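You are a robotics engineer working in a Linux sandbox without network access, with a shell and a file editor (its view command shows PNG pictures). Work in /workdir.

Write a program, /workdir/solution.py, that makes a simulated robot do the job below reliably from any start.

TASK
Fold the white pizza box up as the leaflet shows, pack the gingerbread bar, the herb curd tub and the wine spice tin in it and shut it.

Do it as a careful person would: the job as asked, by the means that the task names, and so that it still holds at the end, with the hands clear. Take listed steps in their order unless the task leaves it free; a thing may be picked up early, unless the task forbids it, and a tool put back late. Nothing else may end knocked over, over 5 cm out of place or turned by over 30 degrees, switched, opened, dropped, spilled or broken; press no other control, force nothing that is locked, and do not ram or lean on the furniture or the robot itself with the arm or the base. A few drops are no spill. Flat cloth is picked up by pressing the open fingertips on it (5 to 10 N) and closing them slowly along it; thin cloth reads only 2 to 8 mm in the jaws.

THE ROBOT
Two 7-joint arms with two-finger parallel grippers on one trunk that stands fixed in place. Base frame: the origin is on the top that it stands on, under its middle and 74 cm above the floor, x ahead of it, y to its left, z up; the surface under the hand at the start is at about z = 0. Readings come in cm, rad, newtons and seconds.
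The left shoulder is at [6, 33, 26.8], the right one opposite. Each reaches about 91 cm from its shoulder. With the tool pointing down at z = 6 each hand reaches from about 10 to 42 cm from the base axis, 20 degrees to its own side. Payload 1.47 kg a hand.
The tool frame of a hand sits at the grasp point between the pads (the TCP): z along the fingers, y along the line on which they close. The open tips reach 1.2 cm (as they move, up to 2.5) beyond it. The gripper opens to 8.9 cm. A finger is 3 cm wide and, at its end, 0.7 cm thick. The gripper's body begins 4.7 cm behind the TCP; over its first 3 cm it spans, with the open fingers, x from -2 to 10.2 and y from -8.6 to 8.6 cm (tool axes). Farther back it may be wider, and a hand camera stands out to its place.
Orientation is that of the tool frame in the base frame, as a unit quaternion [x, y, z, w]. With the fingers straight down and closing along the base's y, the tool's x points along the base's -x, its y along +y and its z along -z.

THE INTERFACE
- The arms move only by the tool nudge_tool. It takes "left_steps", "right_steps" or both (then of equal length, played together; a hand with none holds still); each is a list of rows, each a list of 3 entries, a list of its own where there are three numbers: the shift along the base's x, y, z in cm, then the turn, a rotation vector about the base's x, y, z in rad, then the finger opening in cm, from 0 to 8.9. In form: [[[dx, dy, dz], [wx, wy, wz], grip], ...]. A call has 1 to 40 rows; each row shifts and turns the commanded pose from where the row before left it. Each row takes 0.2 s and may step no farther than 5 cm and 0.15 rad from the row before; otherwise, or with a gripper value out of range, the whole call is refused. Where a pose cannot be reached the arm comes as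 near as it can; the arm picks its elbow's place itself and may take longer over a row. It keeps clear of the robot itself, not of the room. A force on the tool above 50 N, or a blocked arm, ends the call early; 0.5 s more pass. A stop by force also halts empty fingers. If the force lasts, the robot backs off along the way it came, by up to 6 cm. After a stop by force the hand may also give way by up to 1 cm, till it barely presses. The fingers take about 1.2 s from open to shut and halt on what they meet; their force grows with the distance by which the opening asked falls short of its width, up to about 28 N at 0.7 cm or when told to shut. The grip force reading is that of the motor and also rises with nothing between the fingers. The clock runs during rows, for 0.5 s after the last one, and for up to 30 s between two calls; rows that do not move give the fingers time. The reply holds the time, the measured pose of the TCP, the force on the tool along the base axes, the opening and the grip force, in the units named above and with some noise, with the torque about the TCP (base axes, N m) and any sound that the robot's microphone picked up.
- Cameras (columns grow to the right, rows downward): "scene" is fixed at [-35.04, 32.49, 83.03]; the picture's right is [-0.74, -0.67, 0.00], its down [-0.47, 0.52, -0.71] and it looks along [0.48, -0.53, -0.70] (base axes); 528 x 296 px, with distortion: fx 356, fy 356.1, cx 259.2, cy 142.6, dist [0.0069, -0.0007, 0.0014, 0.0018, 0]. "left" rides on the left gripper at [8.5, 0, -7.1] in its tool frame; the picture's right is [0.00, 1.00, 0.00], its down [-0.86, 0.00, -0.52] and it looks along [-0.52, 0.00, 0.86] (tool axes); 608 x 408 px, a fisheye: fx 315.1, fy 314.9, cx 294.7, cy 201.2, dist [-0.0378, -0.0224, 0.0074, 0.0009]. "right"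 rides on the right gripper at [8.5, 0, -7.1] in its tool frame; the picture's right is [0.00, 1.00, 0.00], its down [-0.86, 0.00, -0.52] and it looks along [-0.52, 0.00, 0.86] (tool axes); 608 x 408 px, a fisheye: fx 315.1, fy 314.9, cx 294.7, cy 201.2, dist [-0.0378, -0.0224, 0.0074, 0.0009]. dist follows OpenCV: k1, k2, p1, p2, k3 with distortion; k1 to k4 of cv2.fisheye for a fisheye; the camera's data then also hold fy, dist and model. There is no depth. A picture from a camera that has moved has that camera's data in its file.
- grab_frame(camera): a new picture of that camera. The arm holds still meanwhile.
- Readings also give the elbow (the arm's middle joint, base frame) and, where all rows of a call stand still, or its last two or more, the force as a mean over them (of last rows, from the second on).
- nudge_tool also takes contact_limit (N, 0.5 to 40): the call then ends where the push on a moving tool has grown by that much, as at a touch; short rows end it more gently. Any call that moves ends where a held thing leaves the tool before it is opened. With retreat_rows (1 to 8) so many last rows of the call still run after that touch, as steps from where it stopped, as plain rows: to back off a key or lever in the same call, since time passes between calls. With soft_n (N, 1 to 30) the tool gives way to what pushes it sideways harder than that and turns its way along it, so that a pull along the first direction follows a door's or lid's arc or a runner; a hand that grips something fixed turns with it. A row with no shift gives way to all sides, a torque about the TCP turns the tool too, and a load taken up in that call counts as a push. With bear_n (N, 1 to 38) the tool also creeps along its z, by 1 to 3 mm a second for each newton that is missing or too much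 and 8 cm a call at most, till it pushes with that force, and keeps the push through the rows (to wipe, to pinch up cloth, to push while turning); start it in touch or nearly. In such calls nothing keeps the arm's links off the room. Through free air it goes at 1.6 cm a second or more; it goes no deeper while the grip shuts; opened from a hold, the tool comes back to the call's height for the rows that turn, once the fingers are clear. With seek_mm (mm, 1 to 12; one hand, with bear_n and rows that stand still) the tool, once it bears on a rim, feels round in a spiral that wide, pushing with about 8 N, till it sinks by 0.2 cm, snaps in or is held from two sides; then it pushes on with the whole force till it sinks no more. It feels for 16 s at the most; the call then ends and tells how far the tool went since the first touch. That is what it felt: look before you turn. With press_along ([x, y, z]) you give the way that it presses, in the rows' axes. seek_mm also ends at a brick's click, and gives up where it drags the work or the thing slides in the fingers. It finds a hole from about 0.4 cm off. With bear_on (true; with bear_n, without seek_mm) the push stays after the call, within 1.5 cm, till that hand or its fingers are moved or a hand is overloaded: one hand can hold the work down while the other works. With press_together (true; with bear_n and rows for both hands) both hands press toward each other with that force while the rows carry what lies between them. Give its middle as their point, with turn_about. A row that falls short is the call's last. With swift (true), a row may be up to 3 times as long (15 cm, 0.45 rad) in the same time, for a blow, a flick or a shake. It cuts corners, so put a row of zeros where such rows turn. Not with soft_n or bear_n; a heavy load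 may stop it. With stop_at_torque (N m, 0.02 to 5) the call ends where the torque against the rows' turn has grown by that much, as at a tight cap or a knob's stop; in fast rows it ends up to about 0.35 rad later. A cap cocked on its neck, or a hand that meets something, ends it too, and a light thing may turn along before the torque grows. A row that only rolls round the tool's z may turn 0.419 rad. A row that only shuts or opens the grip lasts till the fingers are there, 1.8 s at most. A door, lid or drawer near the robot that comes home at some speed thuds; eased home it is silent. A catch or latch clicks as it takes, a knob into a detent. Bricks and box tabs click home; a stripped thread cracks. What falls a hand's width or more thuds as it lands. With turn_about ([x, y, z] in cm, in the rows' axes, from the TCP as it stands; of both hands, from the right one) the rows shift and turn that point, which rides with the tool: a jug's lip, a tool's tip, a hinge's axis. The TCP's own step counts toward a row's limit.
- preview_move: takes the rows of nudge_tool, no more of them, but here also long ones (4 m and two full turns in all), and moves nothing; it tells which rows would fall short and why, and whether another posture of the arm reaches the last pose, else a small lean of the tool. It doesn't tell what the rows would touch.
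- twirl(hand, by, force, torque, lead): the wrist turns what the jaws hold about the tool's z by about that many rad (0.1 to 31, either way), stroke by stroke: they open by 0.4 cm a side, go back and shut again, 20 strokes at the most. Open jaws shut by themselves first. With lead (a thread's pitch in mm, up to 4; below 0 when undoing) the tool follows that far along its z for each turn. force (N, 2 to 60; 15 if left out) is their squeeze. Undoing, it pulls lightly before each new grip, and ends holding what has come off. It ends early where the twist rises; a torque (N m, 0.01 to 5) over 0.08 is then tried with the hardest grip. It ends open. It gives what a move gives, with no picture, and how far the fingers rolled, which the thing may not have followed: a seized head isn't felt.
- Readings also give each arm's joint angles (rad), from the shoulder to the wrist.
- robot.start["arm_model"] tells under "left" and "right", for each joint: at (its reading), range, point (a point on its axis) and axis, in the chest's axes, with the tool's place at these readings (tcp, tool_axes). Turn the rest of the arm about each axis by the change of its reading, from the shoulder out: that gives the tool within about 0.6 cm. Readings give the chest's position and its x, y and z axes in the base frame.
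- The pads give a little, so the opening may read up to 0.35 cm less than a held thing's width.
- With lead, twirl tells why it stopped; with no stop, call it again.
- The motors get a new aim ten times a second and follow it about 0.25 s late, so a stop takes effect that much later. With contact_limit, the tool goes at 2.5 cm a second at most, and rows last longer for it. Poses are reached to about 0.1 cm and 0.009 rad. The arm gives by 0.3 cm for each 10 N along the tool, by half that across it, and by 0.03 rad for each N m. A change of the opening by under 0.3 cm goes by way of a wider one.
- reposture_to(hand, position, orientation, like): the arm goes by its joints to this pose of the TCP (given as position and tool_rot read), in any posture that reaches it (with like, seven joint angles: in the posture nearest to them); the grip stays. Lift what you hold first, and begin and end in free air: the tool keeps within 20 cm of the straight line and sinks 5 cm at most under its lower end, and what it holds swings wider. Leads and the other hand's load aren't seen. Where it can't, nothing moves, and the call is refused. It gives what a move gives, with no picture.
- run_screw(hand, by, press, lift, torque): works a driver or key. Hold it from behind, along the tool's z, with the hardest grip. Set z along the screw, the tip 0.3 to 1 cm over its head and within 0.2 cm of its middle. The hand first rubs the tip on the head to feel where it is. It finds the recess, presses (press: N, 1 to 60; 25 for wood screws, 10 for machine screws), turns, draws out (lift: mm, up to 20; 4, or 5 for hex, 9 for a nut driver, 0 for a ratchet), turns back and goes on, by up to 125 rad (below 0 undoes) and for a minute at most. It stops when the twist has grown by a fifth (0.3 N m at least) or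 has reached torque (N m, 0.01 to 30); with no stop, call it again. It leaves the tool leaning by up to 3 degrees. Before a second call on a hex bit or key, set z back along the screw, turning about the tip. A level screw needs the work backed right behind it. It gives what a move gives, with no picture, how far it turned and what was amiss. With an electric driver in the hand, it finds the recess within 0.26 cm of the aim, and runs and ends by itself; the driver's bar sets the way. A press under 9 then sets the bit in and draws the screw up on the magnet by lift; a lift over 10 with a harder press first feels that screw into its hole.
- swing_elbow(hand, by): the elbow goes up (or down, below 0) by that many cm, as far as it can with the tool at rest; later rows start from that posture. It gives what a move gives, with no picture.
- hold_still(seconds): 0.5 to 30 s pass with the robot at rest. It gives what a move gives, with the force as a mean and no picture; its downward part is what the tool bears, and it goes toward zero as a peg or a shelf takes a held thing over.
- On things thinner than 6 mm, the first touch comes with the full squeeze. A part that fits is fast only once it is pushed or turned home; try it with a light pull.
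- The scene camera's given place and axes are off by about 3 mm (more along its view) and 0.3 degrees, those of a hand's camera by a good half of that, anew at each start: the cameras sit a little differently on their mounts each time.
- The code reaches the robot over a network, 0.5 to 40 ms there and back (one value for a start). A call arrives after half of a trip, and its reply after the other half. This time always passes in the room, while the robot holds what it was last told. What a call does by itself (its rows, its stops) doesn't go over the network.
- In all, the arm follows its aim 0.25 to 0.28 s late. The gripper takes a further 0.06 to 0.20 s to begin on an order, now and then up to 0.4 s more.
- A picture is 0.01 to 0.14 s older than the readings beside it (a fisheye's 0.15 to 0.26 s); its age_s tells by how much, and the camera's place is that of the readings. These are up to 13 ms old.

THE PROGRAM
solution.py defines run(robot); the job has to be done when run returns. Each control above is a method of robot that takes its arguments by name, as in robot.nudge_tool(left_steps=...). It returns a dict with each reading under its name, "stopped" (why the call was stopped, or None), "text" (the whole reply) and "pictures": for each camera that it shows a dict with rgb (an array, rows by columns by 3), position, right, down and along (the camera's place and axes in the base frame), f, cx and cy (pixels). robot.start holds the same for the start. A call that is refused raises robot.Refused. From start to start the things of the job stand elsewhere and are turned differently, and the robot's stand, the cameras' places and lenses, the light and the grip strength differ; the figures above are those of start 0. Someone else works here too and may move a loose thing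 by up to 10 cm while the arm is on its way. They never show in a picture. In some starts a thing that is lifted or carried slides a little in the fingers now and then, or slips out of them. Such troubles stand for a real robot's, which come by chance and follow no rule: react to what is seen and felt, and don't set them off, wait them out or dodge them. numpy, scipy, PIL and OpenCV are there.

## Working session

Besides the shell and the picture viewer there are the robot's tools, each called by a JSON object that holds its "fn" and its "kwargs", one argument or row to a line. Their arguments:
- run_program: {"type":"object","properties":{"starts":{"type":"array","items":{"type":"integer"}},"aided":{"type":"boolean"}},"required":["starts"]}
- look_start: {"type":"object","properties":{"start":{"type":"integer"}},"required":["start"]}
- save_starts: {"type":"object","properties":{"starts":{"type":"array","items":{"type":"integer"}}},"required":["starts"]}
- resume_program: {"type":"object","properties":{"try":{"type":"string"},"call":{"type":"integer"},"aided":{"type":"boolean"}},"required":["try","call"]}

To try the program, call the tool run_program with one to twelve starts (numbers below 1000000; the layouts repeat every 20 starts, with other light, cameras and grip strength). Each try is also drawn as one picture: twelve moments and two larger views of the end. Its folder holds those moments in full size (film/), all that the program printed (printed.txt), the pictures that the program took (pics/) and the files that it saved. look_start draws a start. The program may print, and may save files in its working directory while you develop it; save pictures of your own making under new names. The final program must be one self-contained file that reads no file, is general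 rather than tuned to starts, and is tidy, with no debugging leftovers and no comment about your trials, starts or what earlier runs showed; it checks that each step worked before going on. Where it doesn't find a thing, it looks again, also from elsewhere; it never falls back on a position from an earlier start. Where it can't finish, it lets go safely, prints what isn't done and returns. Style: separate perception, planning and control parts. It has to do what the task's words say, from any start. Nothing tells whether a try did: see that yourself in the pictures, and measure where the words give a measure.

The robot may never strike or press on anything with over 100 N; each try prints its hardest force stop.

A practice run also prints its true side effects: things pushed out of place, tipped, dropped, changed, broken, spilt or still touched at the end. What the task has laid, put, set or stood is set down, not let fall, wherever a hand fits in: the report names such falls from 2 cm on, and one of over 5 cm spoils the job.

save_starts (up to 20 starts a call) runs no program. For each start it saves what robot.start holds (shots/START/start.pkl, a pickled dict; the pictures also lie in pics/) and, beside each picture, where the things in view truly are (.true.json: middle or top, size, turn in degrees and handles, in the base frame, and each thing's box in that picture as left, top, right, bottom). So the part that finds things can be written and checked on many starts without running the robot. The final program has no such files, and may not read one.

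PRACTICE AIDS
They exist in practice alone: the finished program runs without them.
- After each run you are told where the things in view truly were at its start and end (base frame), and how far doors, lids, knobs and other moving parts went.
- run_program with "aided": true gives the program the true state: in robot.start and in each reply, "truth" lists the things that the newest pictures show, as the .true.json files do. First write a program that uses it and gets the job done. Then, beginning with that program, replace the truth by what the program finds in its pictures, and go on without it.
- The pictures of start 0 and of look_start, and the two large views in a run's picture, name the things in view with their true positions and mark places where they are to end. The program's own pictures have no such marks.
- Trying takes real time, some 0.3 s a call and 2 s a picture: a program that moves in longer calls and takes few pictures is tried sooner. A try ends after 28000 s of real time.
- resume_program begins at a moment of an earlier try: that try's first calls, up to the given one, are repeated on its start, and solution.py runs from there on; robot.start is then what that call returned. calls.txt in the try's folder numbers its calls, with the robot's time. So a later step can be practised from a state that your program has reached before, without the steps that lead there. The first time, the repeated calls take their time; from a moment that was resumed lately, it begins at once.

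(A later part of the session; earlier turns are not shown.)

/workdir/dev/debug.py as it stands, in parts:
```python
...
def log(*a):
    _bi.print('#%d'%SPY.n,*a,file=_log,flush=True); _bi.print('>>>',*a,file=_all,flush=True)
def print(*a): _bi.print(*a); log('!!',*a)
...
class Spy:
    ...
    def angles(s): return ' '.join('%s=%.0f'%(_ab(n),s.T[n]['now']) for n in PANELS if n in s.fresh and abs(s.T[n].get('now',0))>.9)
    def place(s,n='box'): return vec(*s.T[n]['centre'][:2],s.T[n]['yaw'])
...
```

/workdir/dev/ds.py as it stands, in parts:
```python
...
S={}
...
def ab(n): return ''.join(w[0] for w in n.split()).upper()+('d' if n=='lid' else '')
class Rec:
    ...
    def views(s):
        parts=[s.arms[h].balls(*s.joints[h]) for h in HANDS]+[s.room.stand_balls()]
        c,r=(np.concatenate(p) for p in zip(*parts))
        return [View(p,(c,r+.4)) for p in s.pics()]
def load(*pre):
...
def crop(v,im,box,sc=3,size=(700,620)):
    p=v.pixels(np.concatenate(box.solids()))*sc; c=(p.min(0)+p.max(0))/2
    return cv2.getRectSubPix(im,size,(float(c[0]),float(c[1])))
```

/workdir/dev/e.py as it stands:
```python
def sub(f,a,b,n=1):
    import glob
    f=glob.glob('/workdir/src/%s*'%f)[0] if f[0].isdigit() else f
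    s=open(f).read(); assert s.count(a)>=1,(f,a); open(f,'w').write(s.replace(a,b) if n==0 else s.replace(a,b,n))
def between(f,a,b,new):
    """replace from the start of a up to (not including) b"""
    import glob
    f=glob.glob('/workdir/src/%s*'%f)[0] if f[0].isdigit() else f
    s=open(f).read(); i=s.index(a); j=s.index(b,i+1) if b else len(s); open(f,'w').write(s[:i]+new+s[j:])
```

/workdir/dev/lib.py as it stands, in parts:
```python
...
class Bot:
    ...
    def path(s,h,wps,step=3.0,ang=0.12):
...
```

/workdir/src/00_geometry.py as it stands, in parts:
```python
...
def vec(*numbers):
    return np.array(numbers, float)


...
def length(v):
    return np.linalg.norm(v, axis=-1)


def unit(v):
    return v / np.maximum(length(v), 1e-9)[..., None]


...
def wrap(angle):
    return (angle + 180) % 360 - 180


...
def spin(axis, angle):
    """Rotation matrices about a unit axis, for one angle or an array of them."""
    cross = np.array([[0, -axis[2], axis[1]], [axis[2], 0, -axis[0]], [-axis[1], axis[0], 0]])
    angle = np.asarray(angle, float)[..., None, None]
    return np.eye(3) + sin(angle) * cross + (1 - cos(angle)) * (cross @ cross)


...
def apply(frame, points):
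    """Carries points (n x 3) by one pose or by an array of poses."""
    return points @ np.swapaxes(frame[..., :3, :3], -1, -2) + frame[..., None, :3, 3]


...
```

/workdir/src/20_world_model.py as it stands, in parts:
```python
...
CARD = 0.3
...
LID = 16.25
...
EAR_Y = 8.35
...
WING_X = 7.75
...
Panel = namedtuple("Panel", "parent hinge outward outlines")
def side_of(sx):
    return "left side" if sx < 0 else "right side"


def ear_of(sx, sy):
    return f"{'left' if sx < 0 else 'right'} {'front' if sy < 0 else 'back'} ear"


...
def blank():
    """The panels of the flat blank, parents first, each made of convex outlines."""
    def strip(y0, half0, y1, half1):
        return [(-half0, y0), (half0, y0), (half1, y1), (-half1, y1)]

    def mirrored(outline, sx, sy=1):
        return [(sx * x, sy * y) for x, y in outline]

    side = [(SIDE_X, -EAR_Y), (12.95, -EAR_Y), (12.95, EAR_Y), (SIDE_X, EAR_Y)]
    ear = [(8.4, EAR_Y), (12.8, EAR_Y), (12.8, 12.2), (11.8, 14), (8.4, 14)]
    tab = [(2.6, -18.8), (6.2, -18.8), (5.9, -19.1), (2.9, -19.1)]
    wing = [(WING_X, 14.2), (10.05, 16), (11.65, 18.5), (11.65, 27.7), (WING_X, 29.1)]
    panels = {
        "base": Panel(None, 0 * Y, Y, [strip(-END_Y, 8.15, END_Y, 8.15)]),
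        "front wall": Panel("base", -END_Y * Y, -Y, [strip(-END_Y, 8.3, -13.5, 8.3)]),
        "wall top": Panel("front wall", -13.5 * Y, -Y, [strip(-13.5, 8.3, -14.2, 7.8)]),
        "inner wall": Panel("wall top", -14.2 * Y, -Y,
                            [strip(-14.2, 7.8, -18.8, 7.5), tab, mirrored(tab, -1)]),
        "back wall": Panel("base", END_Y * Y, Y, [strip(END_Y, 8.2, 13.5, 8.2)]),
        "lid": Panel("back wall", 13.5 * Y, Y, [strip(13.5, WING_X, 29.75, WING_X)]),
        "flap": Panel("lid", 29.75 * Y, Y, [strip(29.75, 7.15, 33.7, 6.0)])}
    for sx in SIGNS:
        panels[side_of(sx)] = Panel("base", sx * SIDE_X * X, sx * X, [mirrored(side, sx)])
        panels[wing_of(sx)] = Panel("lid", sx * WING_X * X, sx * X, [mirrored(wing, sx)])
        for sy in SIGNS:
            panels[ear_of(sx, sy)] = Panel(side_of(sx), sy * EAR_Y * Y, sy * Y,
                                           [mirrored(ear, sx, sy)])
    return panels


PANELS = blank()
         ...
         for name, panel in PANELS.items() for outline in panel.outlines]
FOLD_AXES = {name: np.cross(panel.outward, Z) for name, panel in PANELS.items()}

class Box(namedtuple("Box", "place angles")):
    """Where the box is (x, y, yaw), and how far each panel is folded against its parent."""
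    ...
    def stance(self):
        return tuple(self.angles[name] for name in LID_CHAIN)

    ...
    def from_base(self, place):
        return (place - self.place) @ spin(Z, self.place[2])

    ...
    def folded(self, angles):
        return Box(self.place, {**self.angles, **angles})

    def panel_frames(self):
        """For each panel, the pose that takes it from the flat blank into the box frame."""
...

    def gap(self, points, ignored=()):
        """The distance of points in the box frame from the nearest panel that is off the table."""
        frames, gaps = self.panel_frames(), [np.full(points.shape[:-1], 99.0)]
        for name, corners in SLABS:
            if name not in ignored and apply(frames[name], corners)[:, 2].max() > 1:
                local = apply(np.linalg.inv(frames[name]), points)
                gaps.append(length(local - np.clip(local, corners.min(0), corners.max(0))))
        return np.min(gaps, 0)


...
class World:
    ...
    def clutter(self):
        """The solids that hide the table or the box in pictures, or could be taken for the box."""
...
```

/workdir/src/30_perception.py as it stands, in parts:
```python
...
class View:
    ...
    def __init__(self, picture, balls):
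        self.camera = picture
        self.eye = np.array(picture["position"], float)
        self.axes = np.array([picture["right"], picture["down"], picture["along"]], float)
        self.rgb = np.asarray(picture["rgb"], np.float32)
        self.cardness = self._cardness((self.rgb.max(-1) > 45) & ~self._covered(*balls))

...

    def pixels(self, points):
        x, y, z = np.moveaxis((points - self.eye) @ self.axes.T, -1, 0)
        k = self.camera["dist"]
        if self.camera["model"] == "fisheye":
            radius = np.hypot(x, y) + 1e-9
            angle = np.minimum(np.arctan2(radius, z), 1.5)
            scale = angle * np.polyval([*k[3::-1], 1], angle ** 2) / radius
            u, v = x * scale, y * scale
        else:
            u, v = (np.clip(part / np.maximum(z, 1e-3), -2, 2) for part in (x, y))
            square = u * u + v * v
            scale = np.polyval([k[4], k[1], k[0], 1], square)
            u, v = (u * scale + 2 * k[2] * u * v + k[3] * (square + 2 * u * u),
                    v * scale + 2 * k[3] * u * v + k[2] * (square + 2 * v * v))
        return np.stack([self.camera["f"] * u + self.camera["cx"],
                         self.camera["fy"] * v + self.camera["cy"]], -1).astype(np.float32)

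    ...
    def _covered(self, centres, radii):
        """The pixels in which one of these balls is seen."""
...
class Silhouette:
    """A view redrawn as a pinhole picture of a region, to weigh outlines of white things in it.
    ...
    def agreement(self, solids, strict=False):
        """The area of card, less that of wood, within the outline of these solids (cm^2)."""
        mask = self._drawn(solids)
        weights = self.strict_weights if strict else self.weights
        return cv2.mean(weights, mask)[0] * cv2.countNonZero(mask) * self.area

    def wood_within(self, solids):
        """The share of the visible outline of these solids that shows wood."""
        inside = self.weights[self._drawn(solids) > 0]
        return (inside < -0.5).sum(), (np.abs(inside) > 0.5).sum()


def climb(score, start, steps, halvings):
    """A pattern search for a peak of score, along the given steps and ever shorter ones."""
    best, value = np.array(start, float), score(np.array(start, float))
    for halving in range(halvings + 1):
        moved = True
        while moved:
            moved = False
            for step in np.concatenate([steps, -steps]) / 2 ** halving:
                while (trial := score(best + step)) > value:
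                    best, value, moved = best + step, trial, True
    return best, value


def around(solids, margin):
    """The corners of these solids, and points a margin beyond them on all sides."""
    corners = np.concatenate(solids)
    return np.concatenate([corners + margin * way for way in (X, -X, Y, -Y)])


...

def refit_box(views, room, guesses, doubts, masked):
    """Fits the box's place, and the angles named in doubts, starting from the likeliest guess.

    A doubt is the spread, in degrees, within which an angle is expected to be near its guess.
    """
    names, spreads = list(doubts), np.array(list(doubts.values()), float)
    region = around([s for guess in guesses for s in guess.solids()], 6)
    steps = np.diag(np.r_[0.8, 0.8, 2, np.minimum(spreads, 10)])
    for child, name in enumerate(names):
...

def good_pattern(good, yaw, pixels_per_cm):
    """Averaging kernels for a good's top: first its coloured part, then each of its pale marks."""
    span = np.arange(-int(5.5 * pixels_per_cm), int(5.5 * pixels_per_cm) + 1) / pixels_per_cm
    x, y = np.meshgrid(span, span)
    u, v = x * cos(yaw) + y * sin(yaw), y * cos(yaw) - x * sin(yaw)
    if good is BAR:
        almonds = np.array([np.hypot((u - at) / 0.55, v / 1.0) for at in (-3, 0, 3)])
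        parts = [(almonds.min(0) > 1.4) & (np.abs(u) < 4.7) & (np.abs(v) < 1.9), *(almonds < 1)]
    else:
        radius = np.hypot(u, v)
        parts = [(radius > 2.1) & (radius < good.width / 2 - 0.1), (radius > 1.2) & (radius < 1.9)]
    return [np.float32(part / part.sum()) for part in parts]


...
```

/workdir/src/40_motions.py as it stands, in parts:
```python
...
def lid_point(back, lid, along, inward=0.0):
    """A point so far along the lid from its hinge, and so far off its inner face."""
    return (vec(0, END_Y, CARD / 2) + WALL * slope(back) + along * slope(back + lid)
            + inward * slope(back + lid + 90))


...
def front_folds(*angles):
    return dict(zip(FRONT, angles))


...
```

View /workdir/tmp/a.png

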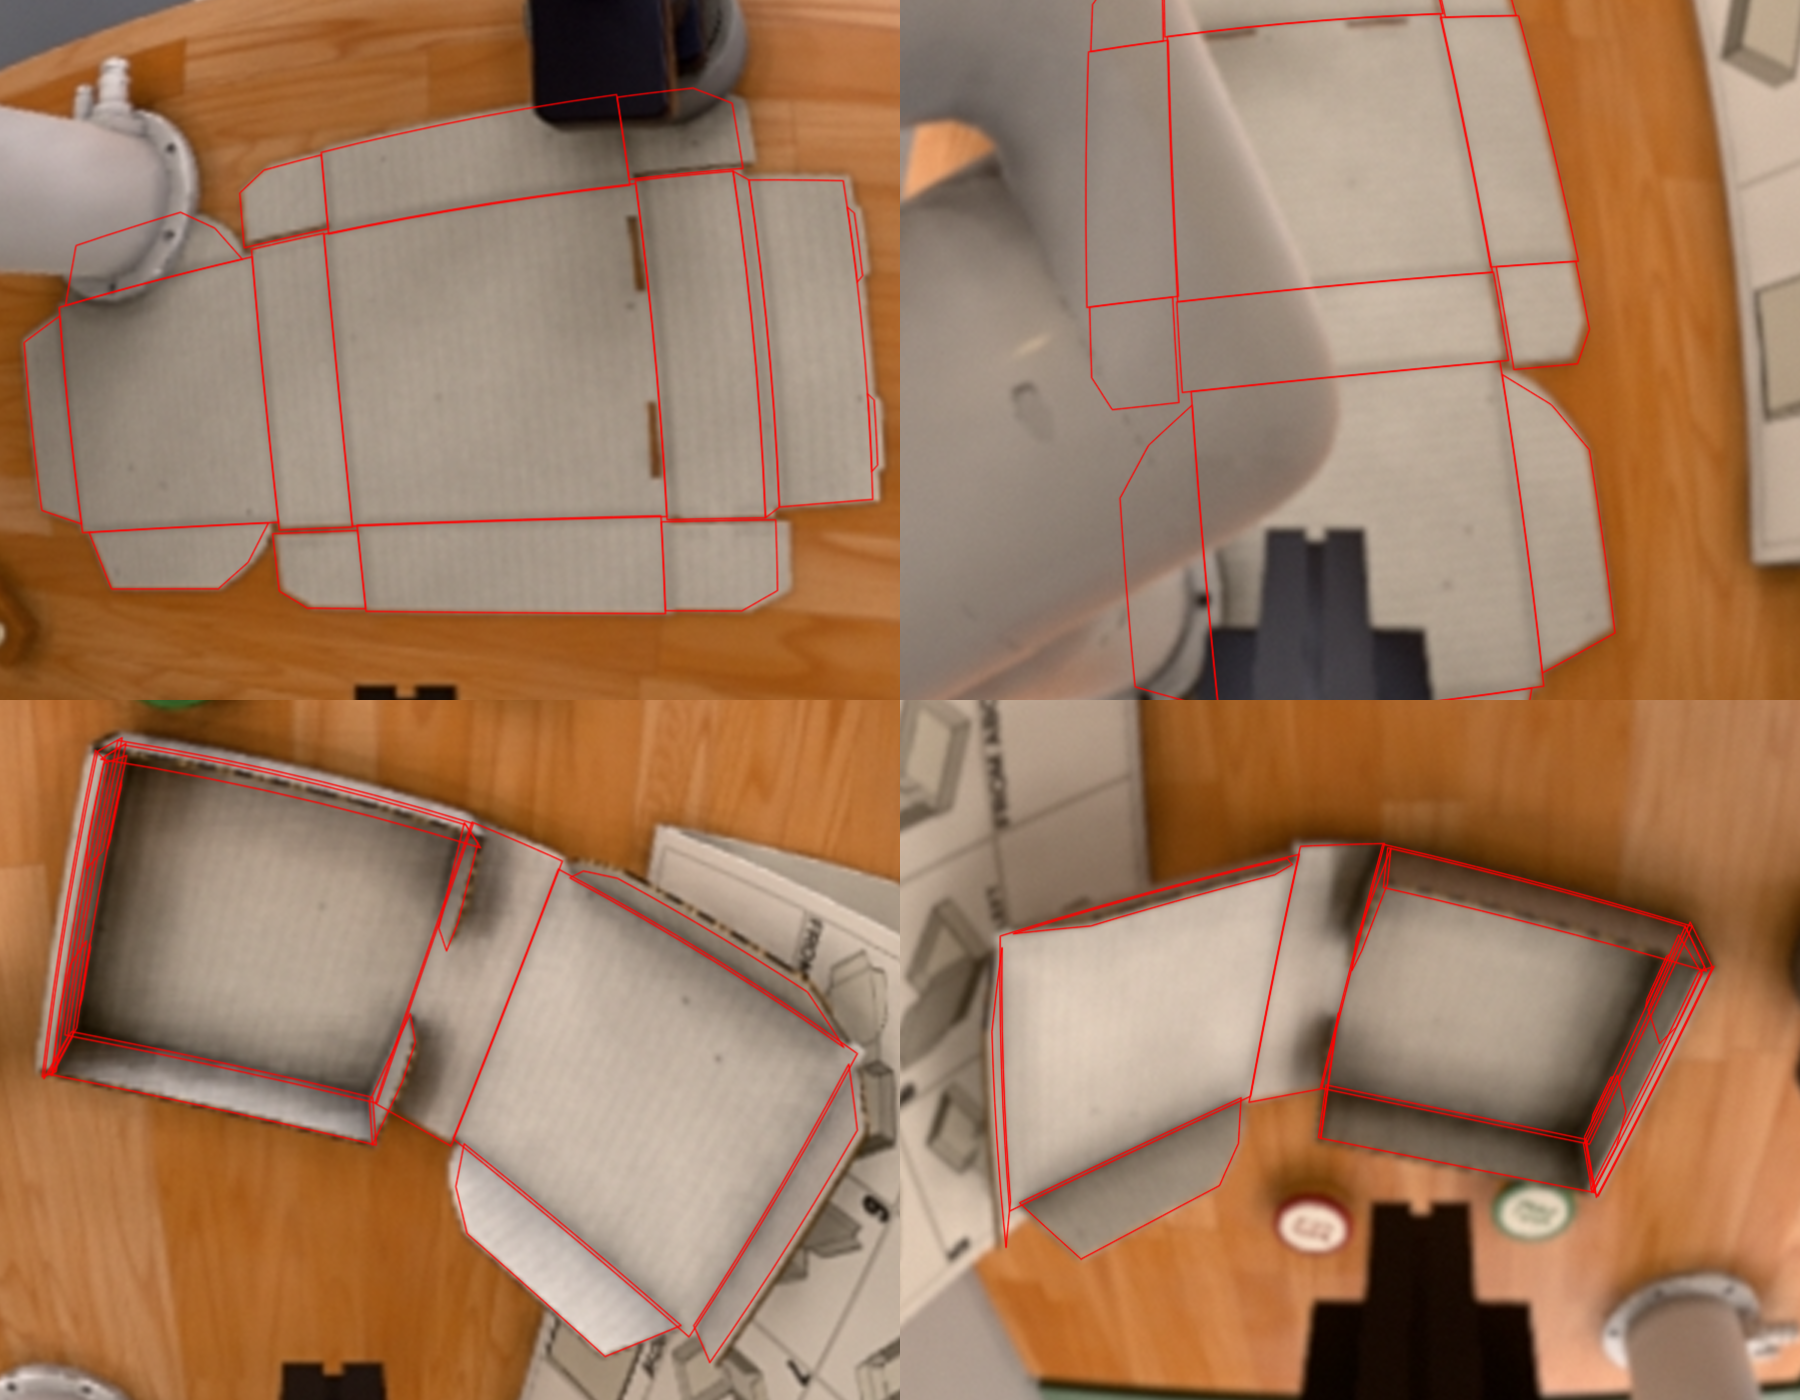

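```bash
cd /workdir; cat > tmp/t2.py <<'EOF'
import sys,json; sys.path.insert(0,'/workdir/dev')
from ds import *
np.set_printoptions(precision=2)
acc={}
for f in glob.glob('/workdir/shots/*/**/*.true.json',recursive=True):
    T=json.load(open(f)); T=T if isinstance(T,list) else T.get('things',T)
    b=[t for t in T if t['name']=='white pizza box']
    if not b: continue
    B=Box(vec(*b[0]['centre'][:2],b[0]['yaw']),{})
    for t in T:
        if 'pizza' in t['name']:
            c=t.get('centre',t.get('top')); acc.setdefault(t['name'],[]).append(np.r_[B.from_base(vec(*c[:2],0))[:2],t.get('size',[0,0,0])[:2]])
for n,v in acc.items(): print(n,len(v),np.mean(v,0))
print(T[0])
EOF
python3 tmp/t2.py
```

```text
white pizza box 60 [ 0.   0.  16.3 17.3]
white pizza box inside 60 [ 0.01  0.17 13.6  13.6 ]
white pizza box left front ear 60 [-10.55 -11.25   0.     0.  ]
white pizza box left back ear 60 [-10.57  10.98   0.     0.  ]
white pizza box left side 60 [-10.56  -0.02   0.     0.  ]
white pizza box left lid wing 60 [-9.6  21.92  0.    0.  ]
white pizza box inner wall 45 [  0.03 -16.52   0.     0.  ]
white pizza box wall top 54 [  0.02 -13.81   0.     0.  ]
white pizza box back wall 51 [-0.02 11.06  0.    0.  ]
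white pizza box front wall 51 [  0.03 -11.08   0.     0.  ]
white pizza box lid 48 [-0.04 21.61  0.    0.  ]
white pizza box lid flap 39 [ 0.01 31.71  0.    0.  ]
white pizza box right front ear 9 [ 10.65 -11.19   0.     0.  ]
white pizza box right back ear 6 [10.57 11.05  0.    0.  ]
white pizza box right lid wing 12 [ 9.55 21.94  0.    0.  ]
white pizza box right side 3 [10.56  0.    0.    0.  ]
{'name': 'white pizza box', 'centre': [16.6, -8.4, 0.2], 'size': [16.3, 17.3, 0.3], 'yaw': -174.0, 'tilt': 0, 'foot_top_z': [0.0, 0.3], 'box': [60, -131, 265, -15]}
```

```bash
cd /workdir; cat > tmp/t3.py <<'EOF'
import sys; sys.path.insert(0,'/workdir/dev')
from ds import *
R=[r for r in load('058','059') if r.kind=='inspect']
ims=[]
for t in ('058/1:232','058/3:338','059/1:645'):
    r=[r for r in R if r.tag==t][0]; row=[]
    for v in r.views()[1:2]:
        red,blue=v.rgb[...,0],v.rgb[...,2]; w=(red-blue)/(red+1)
        im=np.log(v.rgb[...,2]+15); g=cv2.GaussianBlur(im,(0,0),.7); gx,gy=cv2.Sobel(g,-1,1,0,scale=1/8),cv2.Sobel(g,-1,0,1,scale=1/8)
        im=np.log(v.rgb[...,0]+15); g=cv2.GaussianBlur(im,(0,0),.7); hx,hy=cv2.Sobel(g,-1,1,0,scale=1/8),cv2.Sobel(g,-1,0,1,scale=1/8)
        for a in (v.rgb[...,::-1],cv2.applyColorMap(np.uint8(np.clip(w*320,0,255)),cv2.COLORMAP_JET),np.dstack([np.hypot(gx,gy)*2000,np.hypot(gx,gy)*2000,np.hypot(hx,hy)*2000])):
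            row.append(crop(v,cv2.resize(np.uint8(np.clip(a,0,255)),None,fx=2,fy=2),r.true,2,(500,400)))
    ims.append(np.hstack(row))
cv2.imwrite('/workdir/tmp/a.png',np.vstack(ims))
EOF
python3 tmp/t3.py
```

```text
(no output)
```

View /workdir/tmp/a.png

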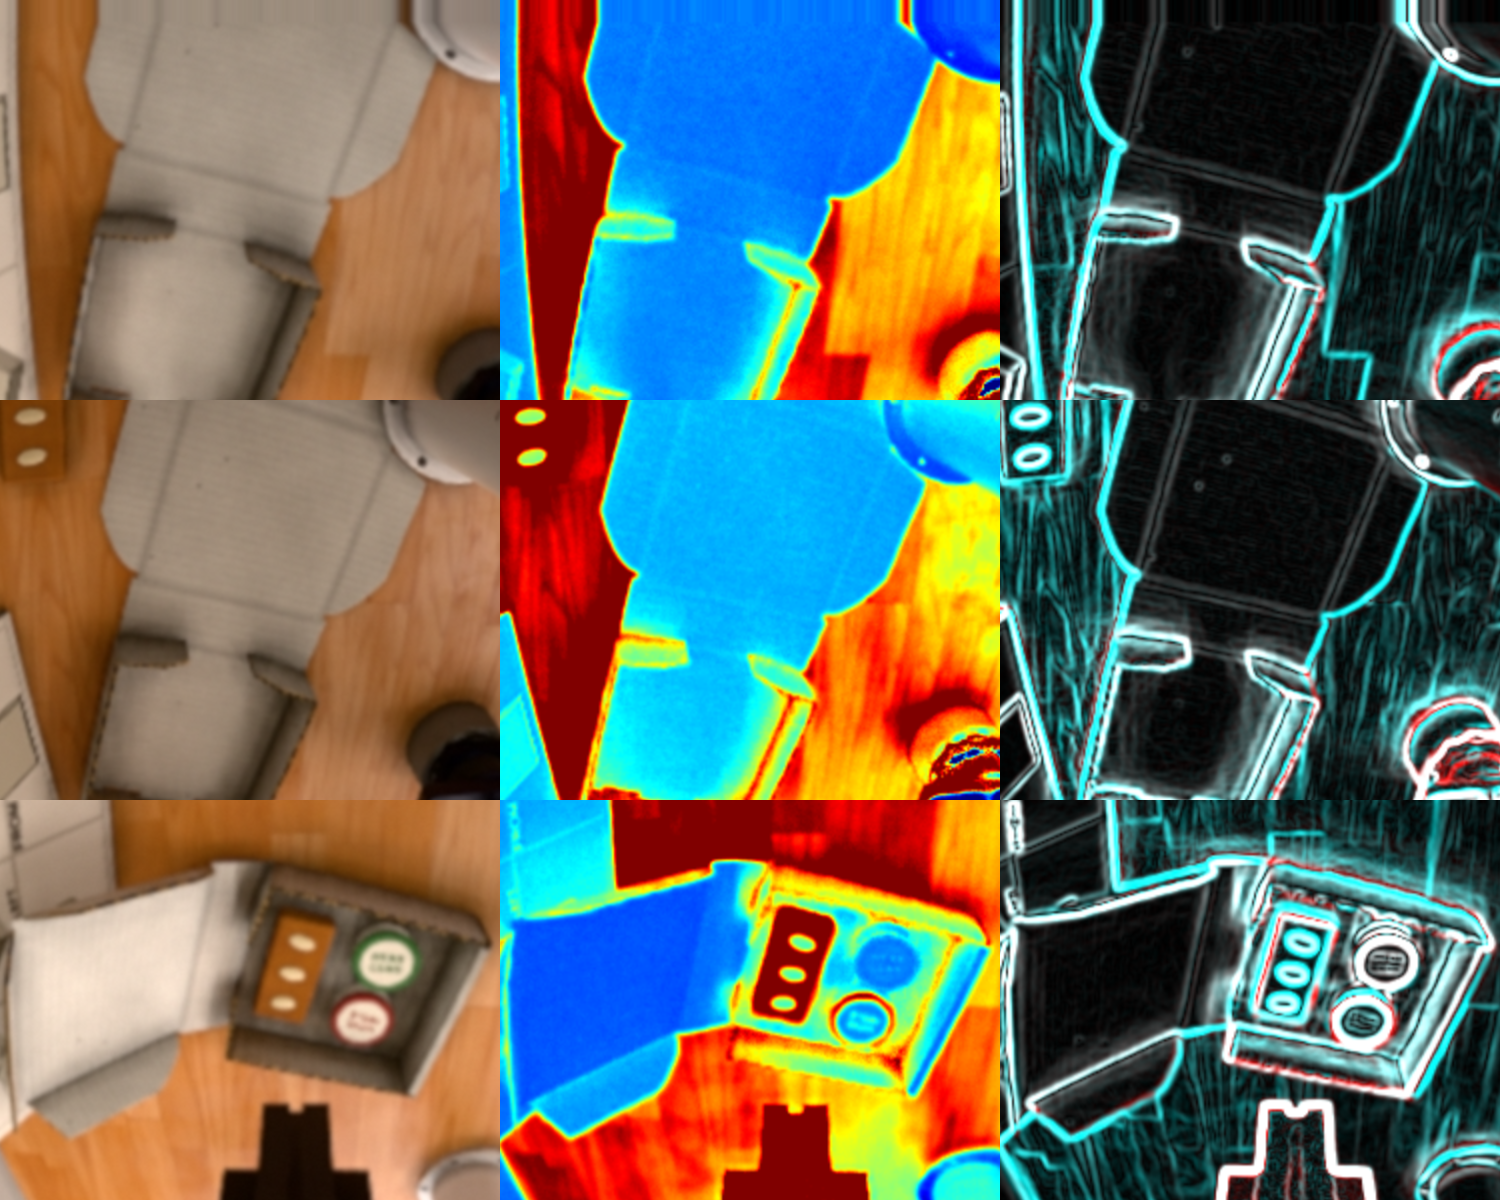

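```bash
cd /workdir; cat > tmp/t3.py <<'EOF'
import sys; sys.path.insert(0,'/workdir/dev')
from ds import *
R=[r for r in load('058','059') if r.kind=='inspect']
ims=[]
for t in ('058/1:232','058/3:338','059/1:645'):
    r=[r for r in R if r.tag==t][0]; row=[]
    for v in r.views()[:3]:
        red,blue=v.rgb[...,0],v.rgb[...,2]; w=(red-blue)/(red+1); c=red-blue
        wood=np.median(c[(w>.45)&(c>40)]); card=np.median(w[(w<.33)&(red>120)]); print(t,wood,card)
        c=c-card*red; c=c/np.median(c[(w>.45)&(c>20)])
        a=cv2.applyColorMap(np.uint8(np.clip(c*160+48,0,255)),cv2.COLORMAP_JET)
        row.append(cv2.resize(a,(500,335)))
    ims.append(np.hstack(row))
cv2.imwrite('/workdir/tmp/a.png',np.vstack(ims))
EOF
python3 tmp/t3.py
```

```text
058/1:232 120.0 0.17961165
058/1:232 104.0 0.1904762
058/1:232 120.0 0.12790698
058/3:338 98.0 0.18674698
058/3:338 104.0 0.24305555
058/3:338 106.0 0.14622642
059/1:645 112.0 0.16788322
059/1:645 122.0 0.16796875
059/1:645 122.0 0.11904762
```

View /workdir/tmp/a.png

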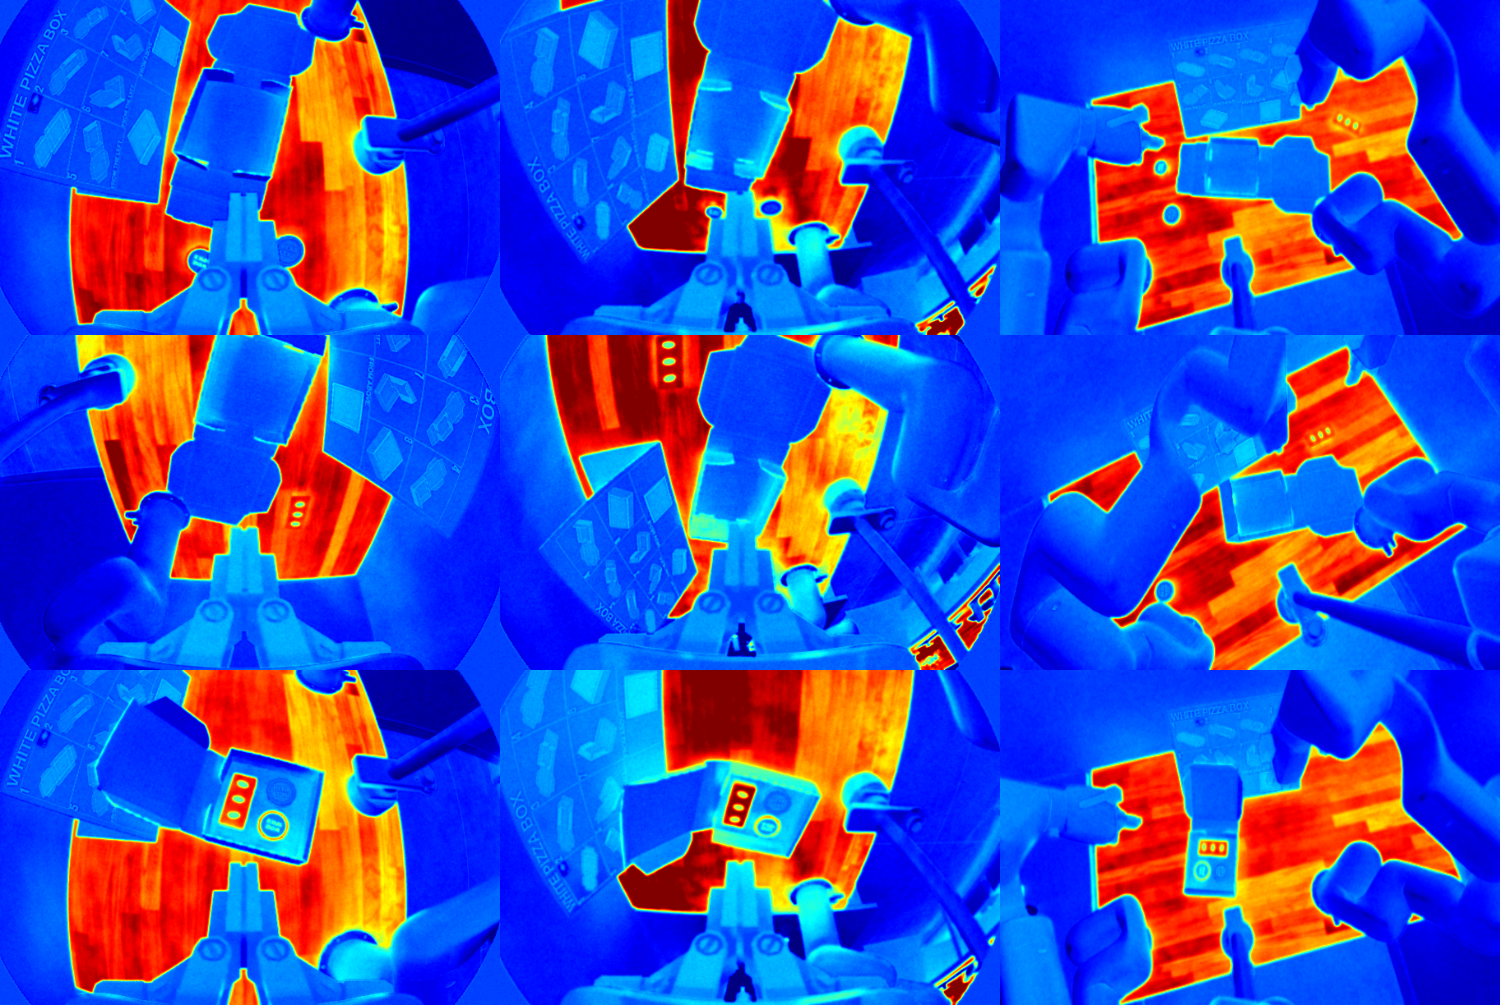

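```bash
cd /workdir; git init -q . 2>/dev/null; mkdir -p tmp/bak1; cp src/* tmp/bak1/; rm -rf .git; cat > tmp/ed.py <<'EOF'
import sys; sys.path.insert(0,'/workdir/dev')
from e import *
between('30','        self.cardness = self._cardness(','    def pixels','''        self.open = ~self._covered(*balls)
        self.cardness = self._cardness(self.open & (self.rgb.max(-1) > 45))

    def _cardness(self, usable):
        """+1 for card and -1 for wood, which is far redder than blue, and 0 for unknown."""
        red, blue = self.rgb[..., 0], self.rgb[..., 2]
        warmth = (red - blue) / (red + 1)
        card = np.median(np.r_[warmth[usable & (warmth < 0.33) & (red > 120)], 0.15])
        excess = red - blue - card * red
        wood = np.median(np.r_[excess[usable & (warmth > card + 0.25) & (excess > 20)], 80])
        return np.float32(usable * np.clip((0.47 - excess / wood) / 0.2, -1, 1))

''')
sub('30','''def climb(''','''class Edges:
    """The edges in a view, but for those on masked solids, to weigh the box's edges against."""

    def __init__(self, view, blur, masked=()):
        self.view = view
        hidden = np.uint8(~view.open)
        for corners in masked:
            cv2.fillConvexPoly(hidden, cv2.convexHull(np.int32(view.pixels(corners))), 1)
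        logs = np.log(cv2.GaussianBlur(view.rgb, (0, 0), 0.7) + 15)
        slopes = (cv2.Sobel(logs, -1, 1, 0) + 1j * cv2.Sobel(logs, -1, 0, 1)) / 8
        doubled = (slopes ** 2).mean(-1) / ((np.abs(slopes) ** 2).mean(-1) + 0.06 ** 2) * (hidden == 0)
        self.field = cv2.GaussianBlur(np.float32(np.dstack([doubled.real, doubled.imag, hidden == 0])), (0, 0), blur)

    def support(self, box):
        """For each piece of the box's edges, how well an edge shows there, and whether it is in sight."""
        ends, seen = box.edges_from(self.view.eye)
        pixels = self.view.pixels(ends)
        real, imag, usable = cv2.remap(self.field, pixels.mean(0)[None], None, cv2.INTER_LINEAR)[0].T
        run = (pixels[1] - pixels[0]) @ (1, 1j)
        return -seen * ((real - 1j * imag) * run ** 2).real / (np.abs(run) ** 2 + 1), seen * usable


def climb(''')
sub('20','''FOLD_AXES =''','''

def edge_pieces(panel):
    """Both ends of pieces of about 1 cm along the edges of a panel, but for its own hinge."""
    ring, pieces = np.array([(x, y, CARD / 2) for x, y in panel.outlines[0]]), []
    for a, b in zip(ring, np.roll(ring, -1, 0)):
        if panel.parent is None or np.abs((np.array([a, b]) - panel.hinge) @ panel.outward).max() > 0.1:
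            marks = np.linspace(a, b, round(length(b - a)) + 1)
            pieces += zip(marks, marks[1:])
    return np.swapaxes(pieces, 0, 1)


EDGES = {name: edge_pieces(panel) for name, panel in PANELS.items()}
BOUNDS = np.array([(np.min(panel.outlines[0], 0), np.max(panel.outlines[0], 0)) for panel in PANELS.values()])
FOLD_AXES =''')
sub('20','''    def gap(self, points''','''    def edges_from(self, eye):
        """The ends of the pieces of all edges in the base frame, and whether an eye sees each."""
        frames = self.frame @ np.array([frame for name, frame in self.panel_frames().items() if name])
        ends = np.concatenate([apply(frame, EDGES[name]) for name, frame in zip(PANELS, frames)], 1)
        local = apply(np.linalg.inv(frames), np.vstack([eye, ends.mean(0)])) - CARD / 2 * Z
        eyes, points = local[:, :1], local[:, 1:]
        share = points[..., 2:] / (points - eyes + 1e-9)[..., 2:]
        crossing = (points + share * (eyes - points))[..., :2]
        hidden = (share > 0.008) & (share < 1) & (crossing > BOUNDS[:, :1] + 0.1) & (crossing < BOUNDS[:, 1:] - 0.1)
        return ends, ~hidden.all(-1).any(0)

    def gap(self, points''')
EOF
python3 tmp/ed.py; cat > tmp/t4.py <<'EOF'
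import sys,time; sys.path.insert(0,'/workdir/dev')
from ds import *
R=[r for r in load('058','059') if r.kind=='inspect']
names=[n for n in PANELS for _ in range(EDGES[n].shape[1])]; E0=np.concatenate(list(EDGES.values()),1)
# normal offsets of each straight edge, in the panel's plane
keys=[]; 
for n in PANELS:
    e=EDGES[n]; d=unit(e[1]-e[0]); nrm=np.cross(d,Z); c=np.array(PANELS[n].outlines[0]).mean(0); m=e.mean(0)
    nrm*=np.sign(((m[:,:2]-c)*nrm[:,:2]).sum(-1))[:,None]
    keys+=[(ab(n),round(a[0],1)+0,round(a[1],1)+0) for a in nrm]; 
    globals().setdefault('N',{})[n]=nrm
offs=np.arange(-1,1.01,.1); acc={}
base={n:EDGES[n].copy() for n in PANELS}
for r in R:
    for v in r.views()[:2]:
        e=Edges(v,1.,r.world.clutter()); out=[]
        for o in offs:
            for n in PANELS: S['EDGES'][n]=base[n]+o*N[n]
            s,w=e.support(r.true); out.append(s)
        out=np.array(out)
        for i,k in enumerate(keys):
            flat=abs(r.true.angles[names[i]])<2
            acc.setdefault(k+(flat,),[]).append(out[:,i])
for k,a in sorted(acc.items()):
    a=np.sum(a,0)/max(1,(np.abs(a).sum(1)>0).sum())
    if a.max()>.25:
        w=np.maximum(a-.6*a.max(),0); print(k[0],float(k[1]),float(k[2]),'flat' if k[3] else 'up','%.2f  peak %.2f'%((w*offs).sum()/w.sum(),a.max()),end=' | ')
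EOF
python3 tmp/t4.py
```

```text
Traceback (most recent call last):
  File "/workdir/tmp/t4.py", line 19, in <module>
    s,w=e.support(r.true); out.append(s)
        ~~~~~~~~~^^^^^^^^
  File "<string>", line 661, in support
TypeError: The numpy boolean negative, the `-` operator, is not supported, use the `~` operator or the logical_not function instead.
```

```bash
cd /workdir; sed -i 's/return -seen \* ((real - 1j \* imag) \* run \*\* 2).real/return seen * ((1j * imag - real) * run ** 2).real/' src/30*; python3 tmp/t4.py
```

```text
B -1.0 0.0 flat -0.19  peak 0.39 | B 0.0 -1.0 flat -0.37  peak 0.26 | B 1.0 0.0 flat -0.26  peak 0.44 | BW -1.0 0.0 up 0.09  peak 0.51 | BW -1.0 0.0 flat 0.01  peak 0.57 | BW 1.0 0.0 up 0.24  peak 0.53 | BW 1.0 0.0 flat 0.16  peak 0.50 | F -1.0 0.3 up 0.07  peak 0.26 | F -1.0 0.3 flat 0.20  peak 0.53 | F 0.0 1.0 up 0.02  peak 0.39 | F 0.0 1.0 flat 0.28  peak 0.49 | F 1.0 0.3 up 0.36  peak 0.42 | F 1.0 0.3 flat 0.25  peak 0.38 | FW -1.0 0.0 flat 0.13  peak 0.43 | FW 0.0 -1.0 up 0.41  peak 0.44 | FW 1.0 0.0 flat 0.14  peak 0.37 | IW -1.0 -0.1 up 0.22  peak 0.29 | IW -1.0 -0.1 flat 0.14  peak 0.65 | IW 0.0 -1.0 up -0.21  peak 0.46 | IW 0.0 -1.0 flat 0.40  peak 0.50 | IW 1.0 -0.1 flat 0.33  peak 0.45 | LBE -1.0 0.0 up -0.24  peak 0.38 | LBE -1.0 0.0 flat 0.04  peak 0.77 | LBE -0.9 0.5 up -0.42  peak 0.46 | LBE -0.9 0.5 flat -0.07  peak 0.77 | LBE 0.0 1.0 flat -0.11  peak 0.73 | LBE 1.0 0.0 up -0.01  peak 0.43 | LBE 1.0 0.0 flat 0.14  peak 0.53 | LFE -1.0 0.0 up 0.16  peak 0.52 | LFE -1.0 0.0 flat 0.02  peak 0.76 | LFE -0.9 -0.5 up 0.29  peak 0.43 | LFE -0.9 -0.5 flat 0.22  peak 0.71 | LFE 0.0 -1.0 flat 0.58  peak 0.64 | LFE 1.0 0.0 up -0.12  peak 0.40 | LFE 1.0 0.0 flat -0.08  peak 0.35 | LS -1.0 0.0 up 0.06  peak 0.66 | LS -1.0 0.0 flat 0.02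  peak 0.75 | LS 0.0 1.0 up -0.41  peak 0.26 | LW -1.0 0.0 up 0.03  peak 0.45 | LW -1.0 0.0 flat 0.15  peak 0.60 | LW -0.8 -0.5 up 0.21  peak 0.54 | LW -0.8 -0.5 flat 0.29  peak 0.70 | LW -0.6 -0.8 flat 0.54  peak 0.68 | LW -0.3 0.9 up 0.09  peak 0.47 | LW -0.3 0.9 flat 0.01  peak 0.64 | RBE -1.0 0.0 up -0.10  peak 0.41 | RBE -1.0 0.0 flat 0.03  peak 0.49 | RBE 0.0 1.0 up 0.03  peak 0.29 | RBE 0.0 1.0 flat -0.10  peak 0.52 | RBE 0.9 0.5 up -0.25  peak 0.44 | RBE 0.9 0.5 flat -0.05  peak 0.56 | RBE 1.0 0.0 up -0.20  peak 0.41 | RBE 1.0 0.0 flat 0.06  peak 0.46 | RFE -1.0 0.0 up -0.03  peak 0.37 | RFE -1.0 0.0 flat -0.10  peak 0.36 | RFE 0.0 -1.0 flat 0.58  peak 0.41 | RFE 0.9 -0.5 up 0.39  peak 0.43 | RFE 0.9 -0.5 flat 0.22  peak 0.50 | RFE 1.0 0.0 up 0.19  peak 0.53 | RFE 1.0 0.0 flat 0.11  peak 0.63 | RS 1.0 0.0 up 0.06  peak 0.50 | RS 1.0 0.0 flat 0.16  peak 0.53 | RW 0.3 0.9 flat 0.03  peak 0.46 | RW 0.6 -0.8 up 0.58  peak 0.34 | RW 0.6 -0.8 flat 0.55  peak 0.48 | RW 0.8 -0.5 up 0.18  peak 0.69 | RW 0.8 -0.5 flat 0.33  peak 0.55 | RW 1.0 0.0 up 0.10  peak 0.67 | RW 1.0 0.0 flat 0.22  peak 0.39 | WT -0.8 -0.6 up -0.16  peak 0.26 | WT -0.8 -0.6 flat -0.03  peak 0.47 | WT 0.0 -1.0 up -0.27  peak 0.53 | WT 0.8 -0.6 up -0.11  peak 0.38 | WT 0.8 -0.6 flat 0.02  peak 0.37 | 
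```

```bash
cd /workdir; cat > tmp/ed.py <<'EOF'
import sys; sys.path.insert(0,'/workdir/dev')
from e import *
sub('20','''    ear = [(8.4, EAR_Y), (12.8, EAR_Y), (12.8, 12.2), (11.8, 14), (8.4, 14)]
''','''    ears = {sy: [(8.4, EAR_Y), (12.8, EAR_Y), (12.8, end - 2), (11.8, end), (8.4, end)]
            for sy, end in ((-1, 14.4), (1, 13.8))}
''')
sub('20','''            panels[ear_of(sx, sy)] = Panel(side_of(sx), sy * EAR_Y * Y, sy * Y,
                                           [mirrored(ear, sx, sy)])''','''            panels[ear_of(sx, sy)] = Panel(side_of(sx), sy * EAR_Y * Y, sy * Y, [mirrored(ears[sy], sx, sy)])''')
sub('20','wing = [(WING_X, 14.2), (10.05, 16), (11.65, 18.5), (11.65, 27.7), (WING_X, 29.1)]','wing = [(WING_X, 13.9), (9.6, 15), (10.9, 16.7), (11.7, 18.8), (11.7, 27.7), (WING_X, 29.05)]')
sub('20','strip(29.75, 7.15, 33.7, 6.0)','strip(29.75, 7.25, 33.8, 6.05)')
between('30','def refit_box','def good_pattern','''class BoxFit:
    """Fits the box to some views, by its outline against the table and by its edges."""

    def __init__(self, views, room, guesses, masked):
        region = around([solid for guess in guesses for solid in guess.solids()], 6)
        self.rough, self.fine = (
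            [(Silhouette(view, room, region, pixels_per_cm, masked), Edges(view, blur, masked)) for view in views]
            for pixels_per_cm, blur in ((4, 3), (8, 1.5)))

    @staticmethod
    def score(box, evidence):
        solids = box.solids()
        return sum(silhouette.agreement(solids) + EDGE_WEIGHT * edges.support(box)[0].sum()
                   for silhouette, edges in evidence)

    def best(self, guesses, doubts):
        """The best box near one of the guesses, of which the first is the likeliest.

        Doubts name the angles that are fitted, each with the spread expected about its guess.
        """
        names, spreads = list(doubts), np.array(list(doubts.values()), float)
        axes = np.eye(3 + len(names))
        steps = list(axes * np.r_[0.8, 0.8, 2, np.minimum(spreads, 10)])
        steps += [8 * (axes[3 + names.index(PANELS[name].parent)] - axes[3 + index])
                  for index, name in enumerate(names) if PANELS[name].parent in names]

        def box_at(values, guess):
            return Box(values[:3], {**guess.angles, **dict(zip(names, values[3:]))})

        def fitted(guess, start, evidence, scale, halvings):
            expected = np.array([guess.angles[name] for name in names])

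            def score(values):
                surprise = np.log1p(((values[3:] - expected) / spreads) ** 2).sum() + (guess is not guesses[0])
                return self.score(box_at(values, guess), evidence) - SURPRISE * surprise

            start = np.r_[guess.place, expected] if start is None else start
            return (*climb(score, start, scale * np.array(steps), halvings), guess)

        values, _, guess = max((fitted(guess, None, self.rough, 1, 1) for guess in guesses), key=lambda r: r[1])
        return box_at(fitted(guess, values, self.fine, 0.25, 1)[0], guess)

    def quality(self, box):
        solids = box.solids()
        wood, seen = np.sum([silhouette.wood_within(solids) for silhouette, _ in self.rough], 0)
        support, sight = np.sum([np.sum(edges.support(box), 1) for _, edges in self.fine], 0)
        return wood / (seen + 1), seen, support / (sight + 1), sight


EDGE_WEIGHT = 1.0
SURPRISE = 2.0


''')
EOF
python3 tmp/ed.py; cat > dev/evb.py <<'EOF'
"""evb.py RUNS... [k=v]: box fit errors"""
import sys,time; sys.path.insert(0,'/workdir/dev')
from ds import *
from multiprocessing import Pool
cv2.setNumThreads(1)
a=[x for x in sys.argv[1:] if '=' not in x]; o=dict(x.split('=') for x in sys.argv[1:] if '=' in x)
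for k,v in o.items():
    if k in S: S[k]=float(v)
R=[r for r in load(*a) if r.kind in o.get('kind','inspect,failed') and (o.get('only') is None or r.tag in o['only'].split(','))]
def one(i):
    r=R[i]; t0=time.time(); V=r.views(); V=V if r.kind=='confirm' or 'scene' in o else V[:2]
    oc=list(getattr(r,'outcomes',[{}])); db=dict(getattr(r,'doubts',()))
    if len(oc)==4 and 'wall top' in oc[1]: oc[1]=front_folds(42,50,38)
    g=[r.world.box.folded(x) for x in oc]; f=BoxFit(V,r.room,g,r.world.clutter()); b=f.best(g,db)
    d=b.place-r.true.place; d[2]=wrap(d[2]); d=d@spin(Z,b.place[2])
    e={n:b.angles[n]-r.true.angles[n] for n in db}
    if 'lid' in db:
        tip=lambda x:lid_point(*x.stance[:2],LID); e['tip']=10*length(tip(b)-tip(r.true))
    return r.tag,d,e,' '.join('%s=%.0f(%.0f%s)'%(ab(n),b.angles[n],r.true.angles[n],'' if n in r.fresh else '?') for n in db)+(' tip%.1f'%(e['tip']/10) if 'tip' in e else ''),f.quality(b),time.time()-t0
with Pool(2) as p: O=p.map(one,range(len(R)),1)
for t,d,e,s,q,dt in O:
    if 'all' in o or length(d[:2])>.35 or abs(d[2])>1 or any(abs(x)>7 for x in e.values()) or q[0]>.02 or q[2]<.25: print(t,d,s,'q %.3f %d %.2f %d'%q)
D=np.array([x[1] for x in O]); E=np.abs([v for x in O for v in x[2].values()]+[0]); Q=np.array([x[4] for x in O])
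np.set_printoptions(precision=2)
print(len(O),'mean',D.mean(0),'std',D.std(0),'ang mean %.1f'%E.mean(),'t %.1f'%np.mean([x[5] for x in O]),'q',Q.min(0),Q.max(0))
EOF
time python3 dev/evb.py 058 059
```

```text
058/1:295 [0.3 0.  0.2] FW=42(50?) WT=59(55) IW=39(35) q 0.017 24264 0.38 592
058/1:418 [-0.2 -0.2  0.5] FW=34(39) WT=50(48) IW=40(32) q 0.013 22115 0.39 617
058/1:457 [-0.1 -0.2  0.2] FW=89(90) WT=90(82) IW=99(97) q 0.031 24861 0.33 629
058/1:491 [ 0.1 -0.3  0. ] BW=9(3?) Ld=9(17) F=0(4) tip0.1 q 0.013 21508 0.36 592
058/3:141 [-0.  -0.1 -0.2] RS=94(90) RFE=-40(-39) RBE=-40(-39) q 0.022 23648 0.33 572
058/3:161 [-0.  -0.1 -0.2] LFE=82(82) LS=88(87?) q 0.022 23344 0.36 591
058/3:179 [ 0.  -0.1 -0.2]  q 0.025 24579 0.33 581
058/3:219 [ 0.1 -0.  -0.1] LBE=84(83) LS=88(88?) q 0.021 24141 0.37 602
058/3:338 [-0.1 -0.  -0.6] FW=41(41) WT=58(54) IW=40(45) q 0.029 23765 0.38 522
059/1:284 [ 0.2 -0.3 -0.2] FW=91(90) WT=90(82) IW=99(97) q 0.024 20578 0.36 565
059/1:302 [ 0.2 -0.3 -0.2]  q 0.019 20498 0.37 569
059/1:330 [ 0.2 -0.3 -0.2] BW=1(-0) Ld=13(13) F=3(7) tip0.3 q 0.016 19040 0.41 540
059/1:408 [ 0.1 -0.2  0.1] BW=39(32) Ld=11(20) F=4(-1) tip0.2 q 0.018 19510 0.36 561
059/1:436 [-0.2  0.1 -0.1] BW=35(33) Ld=19(21) F=30(57) tip0.2 q 0.012 18617 0.39 566
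059/1:576 [-0.2  0.1 -0.8]  q 0.033 11449 0.40 513
059/1:611 [-0.2  0.1 -0.5]  q 0.043 10267 0.41 516
059/1:645 [-0.1  0.2 -0.5]  q 0.052 9799 0.43 514
55 mean [ 0.01 -0.09 -0.14] std [0.13 0.13 0.3 ] ang mean 2.8 t 1.0 q [   0.   9799.      0.29  506.95] [    0.05 33969.       0.43   659.9 ]
real	0m27.214s
user	0m52.425s
sys	0m1.110s
```

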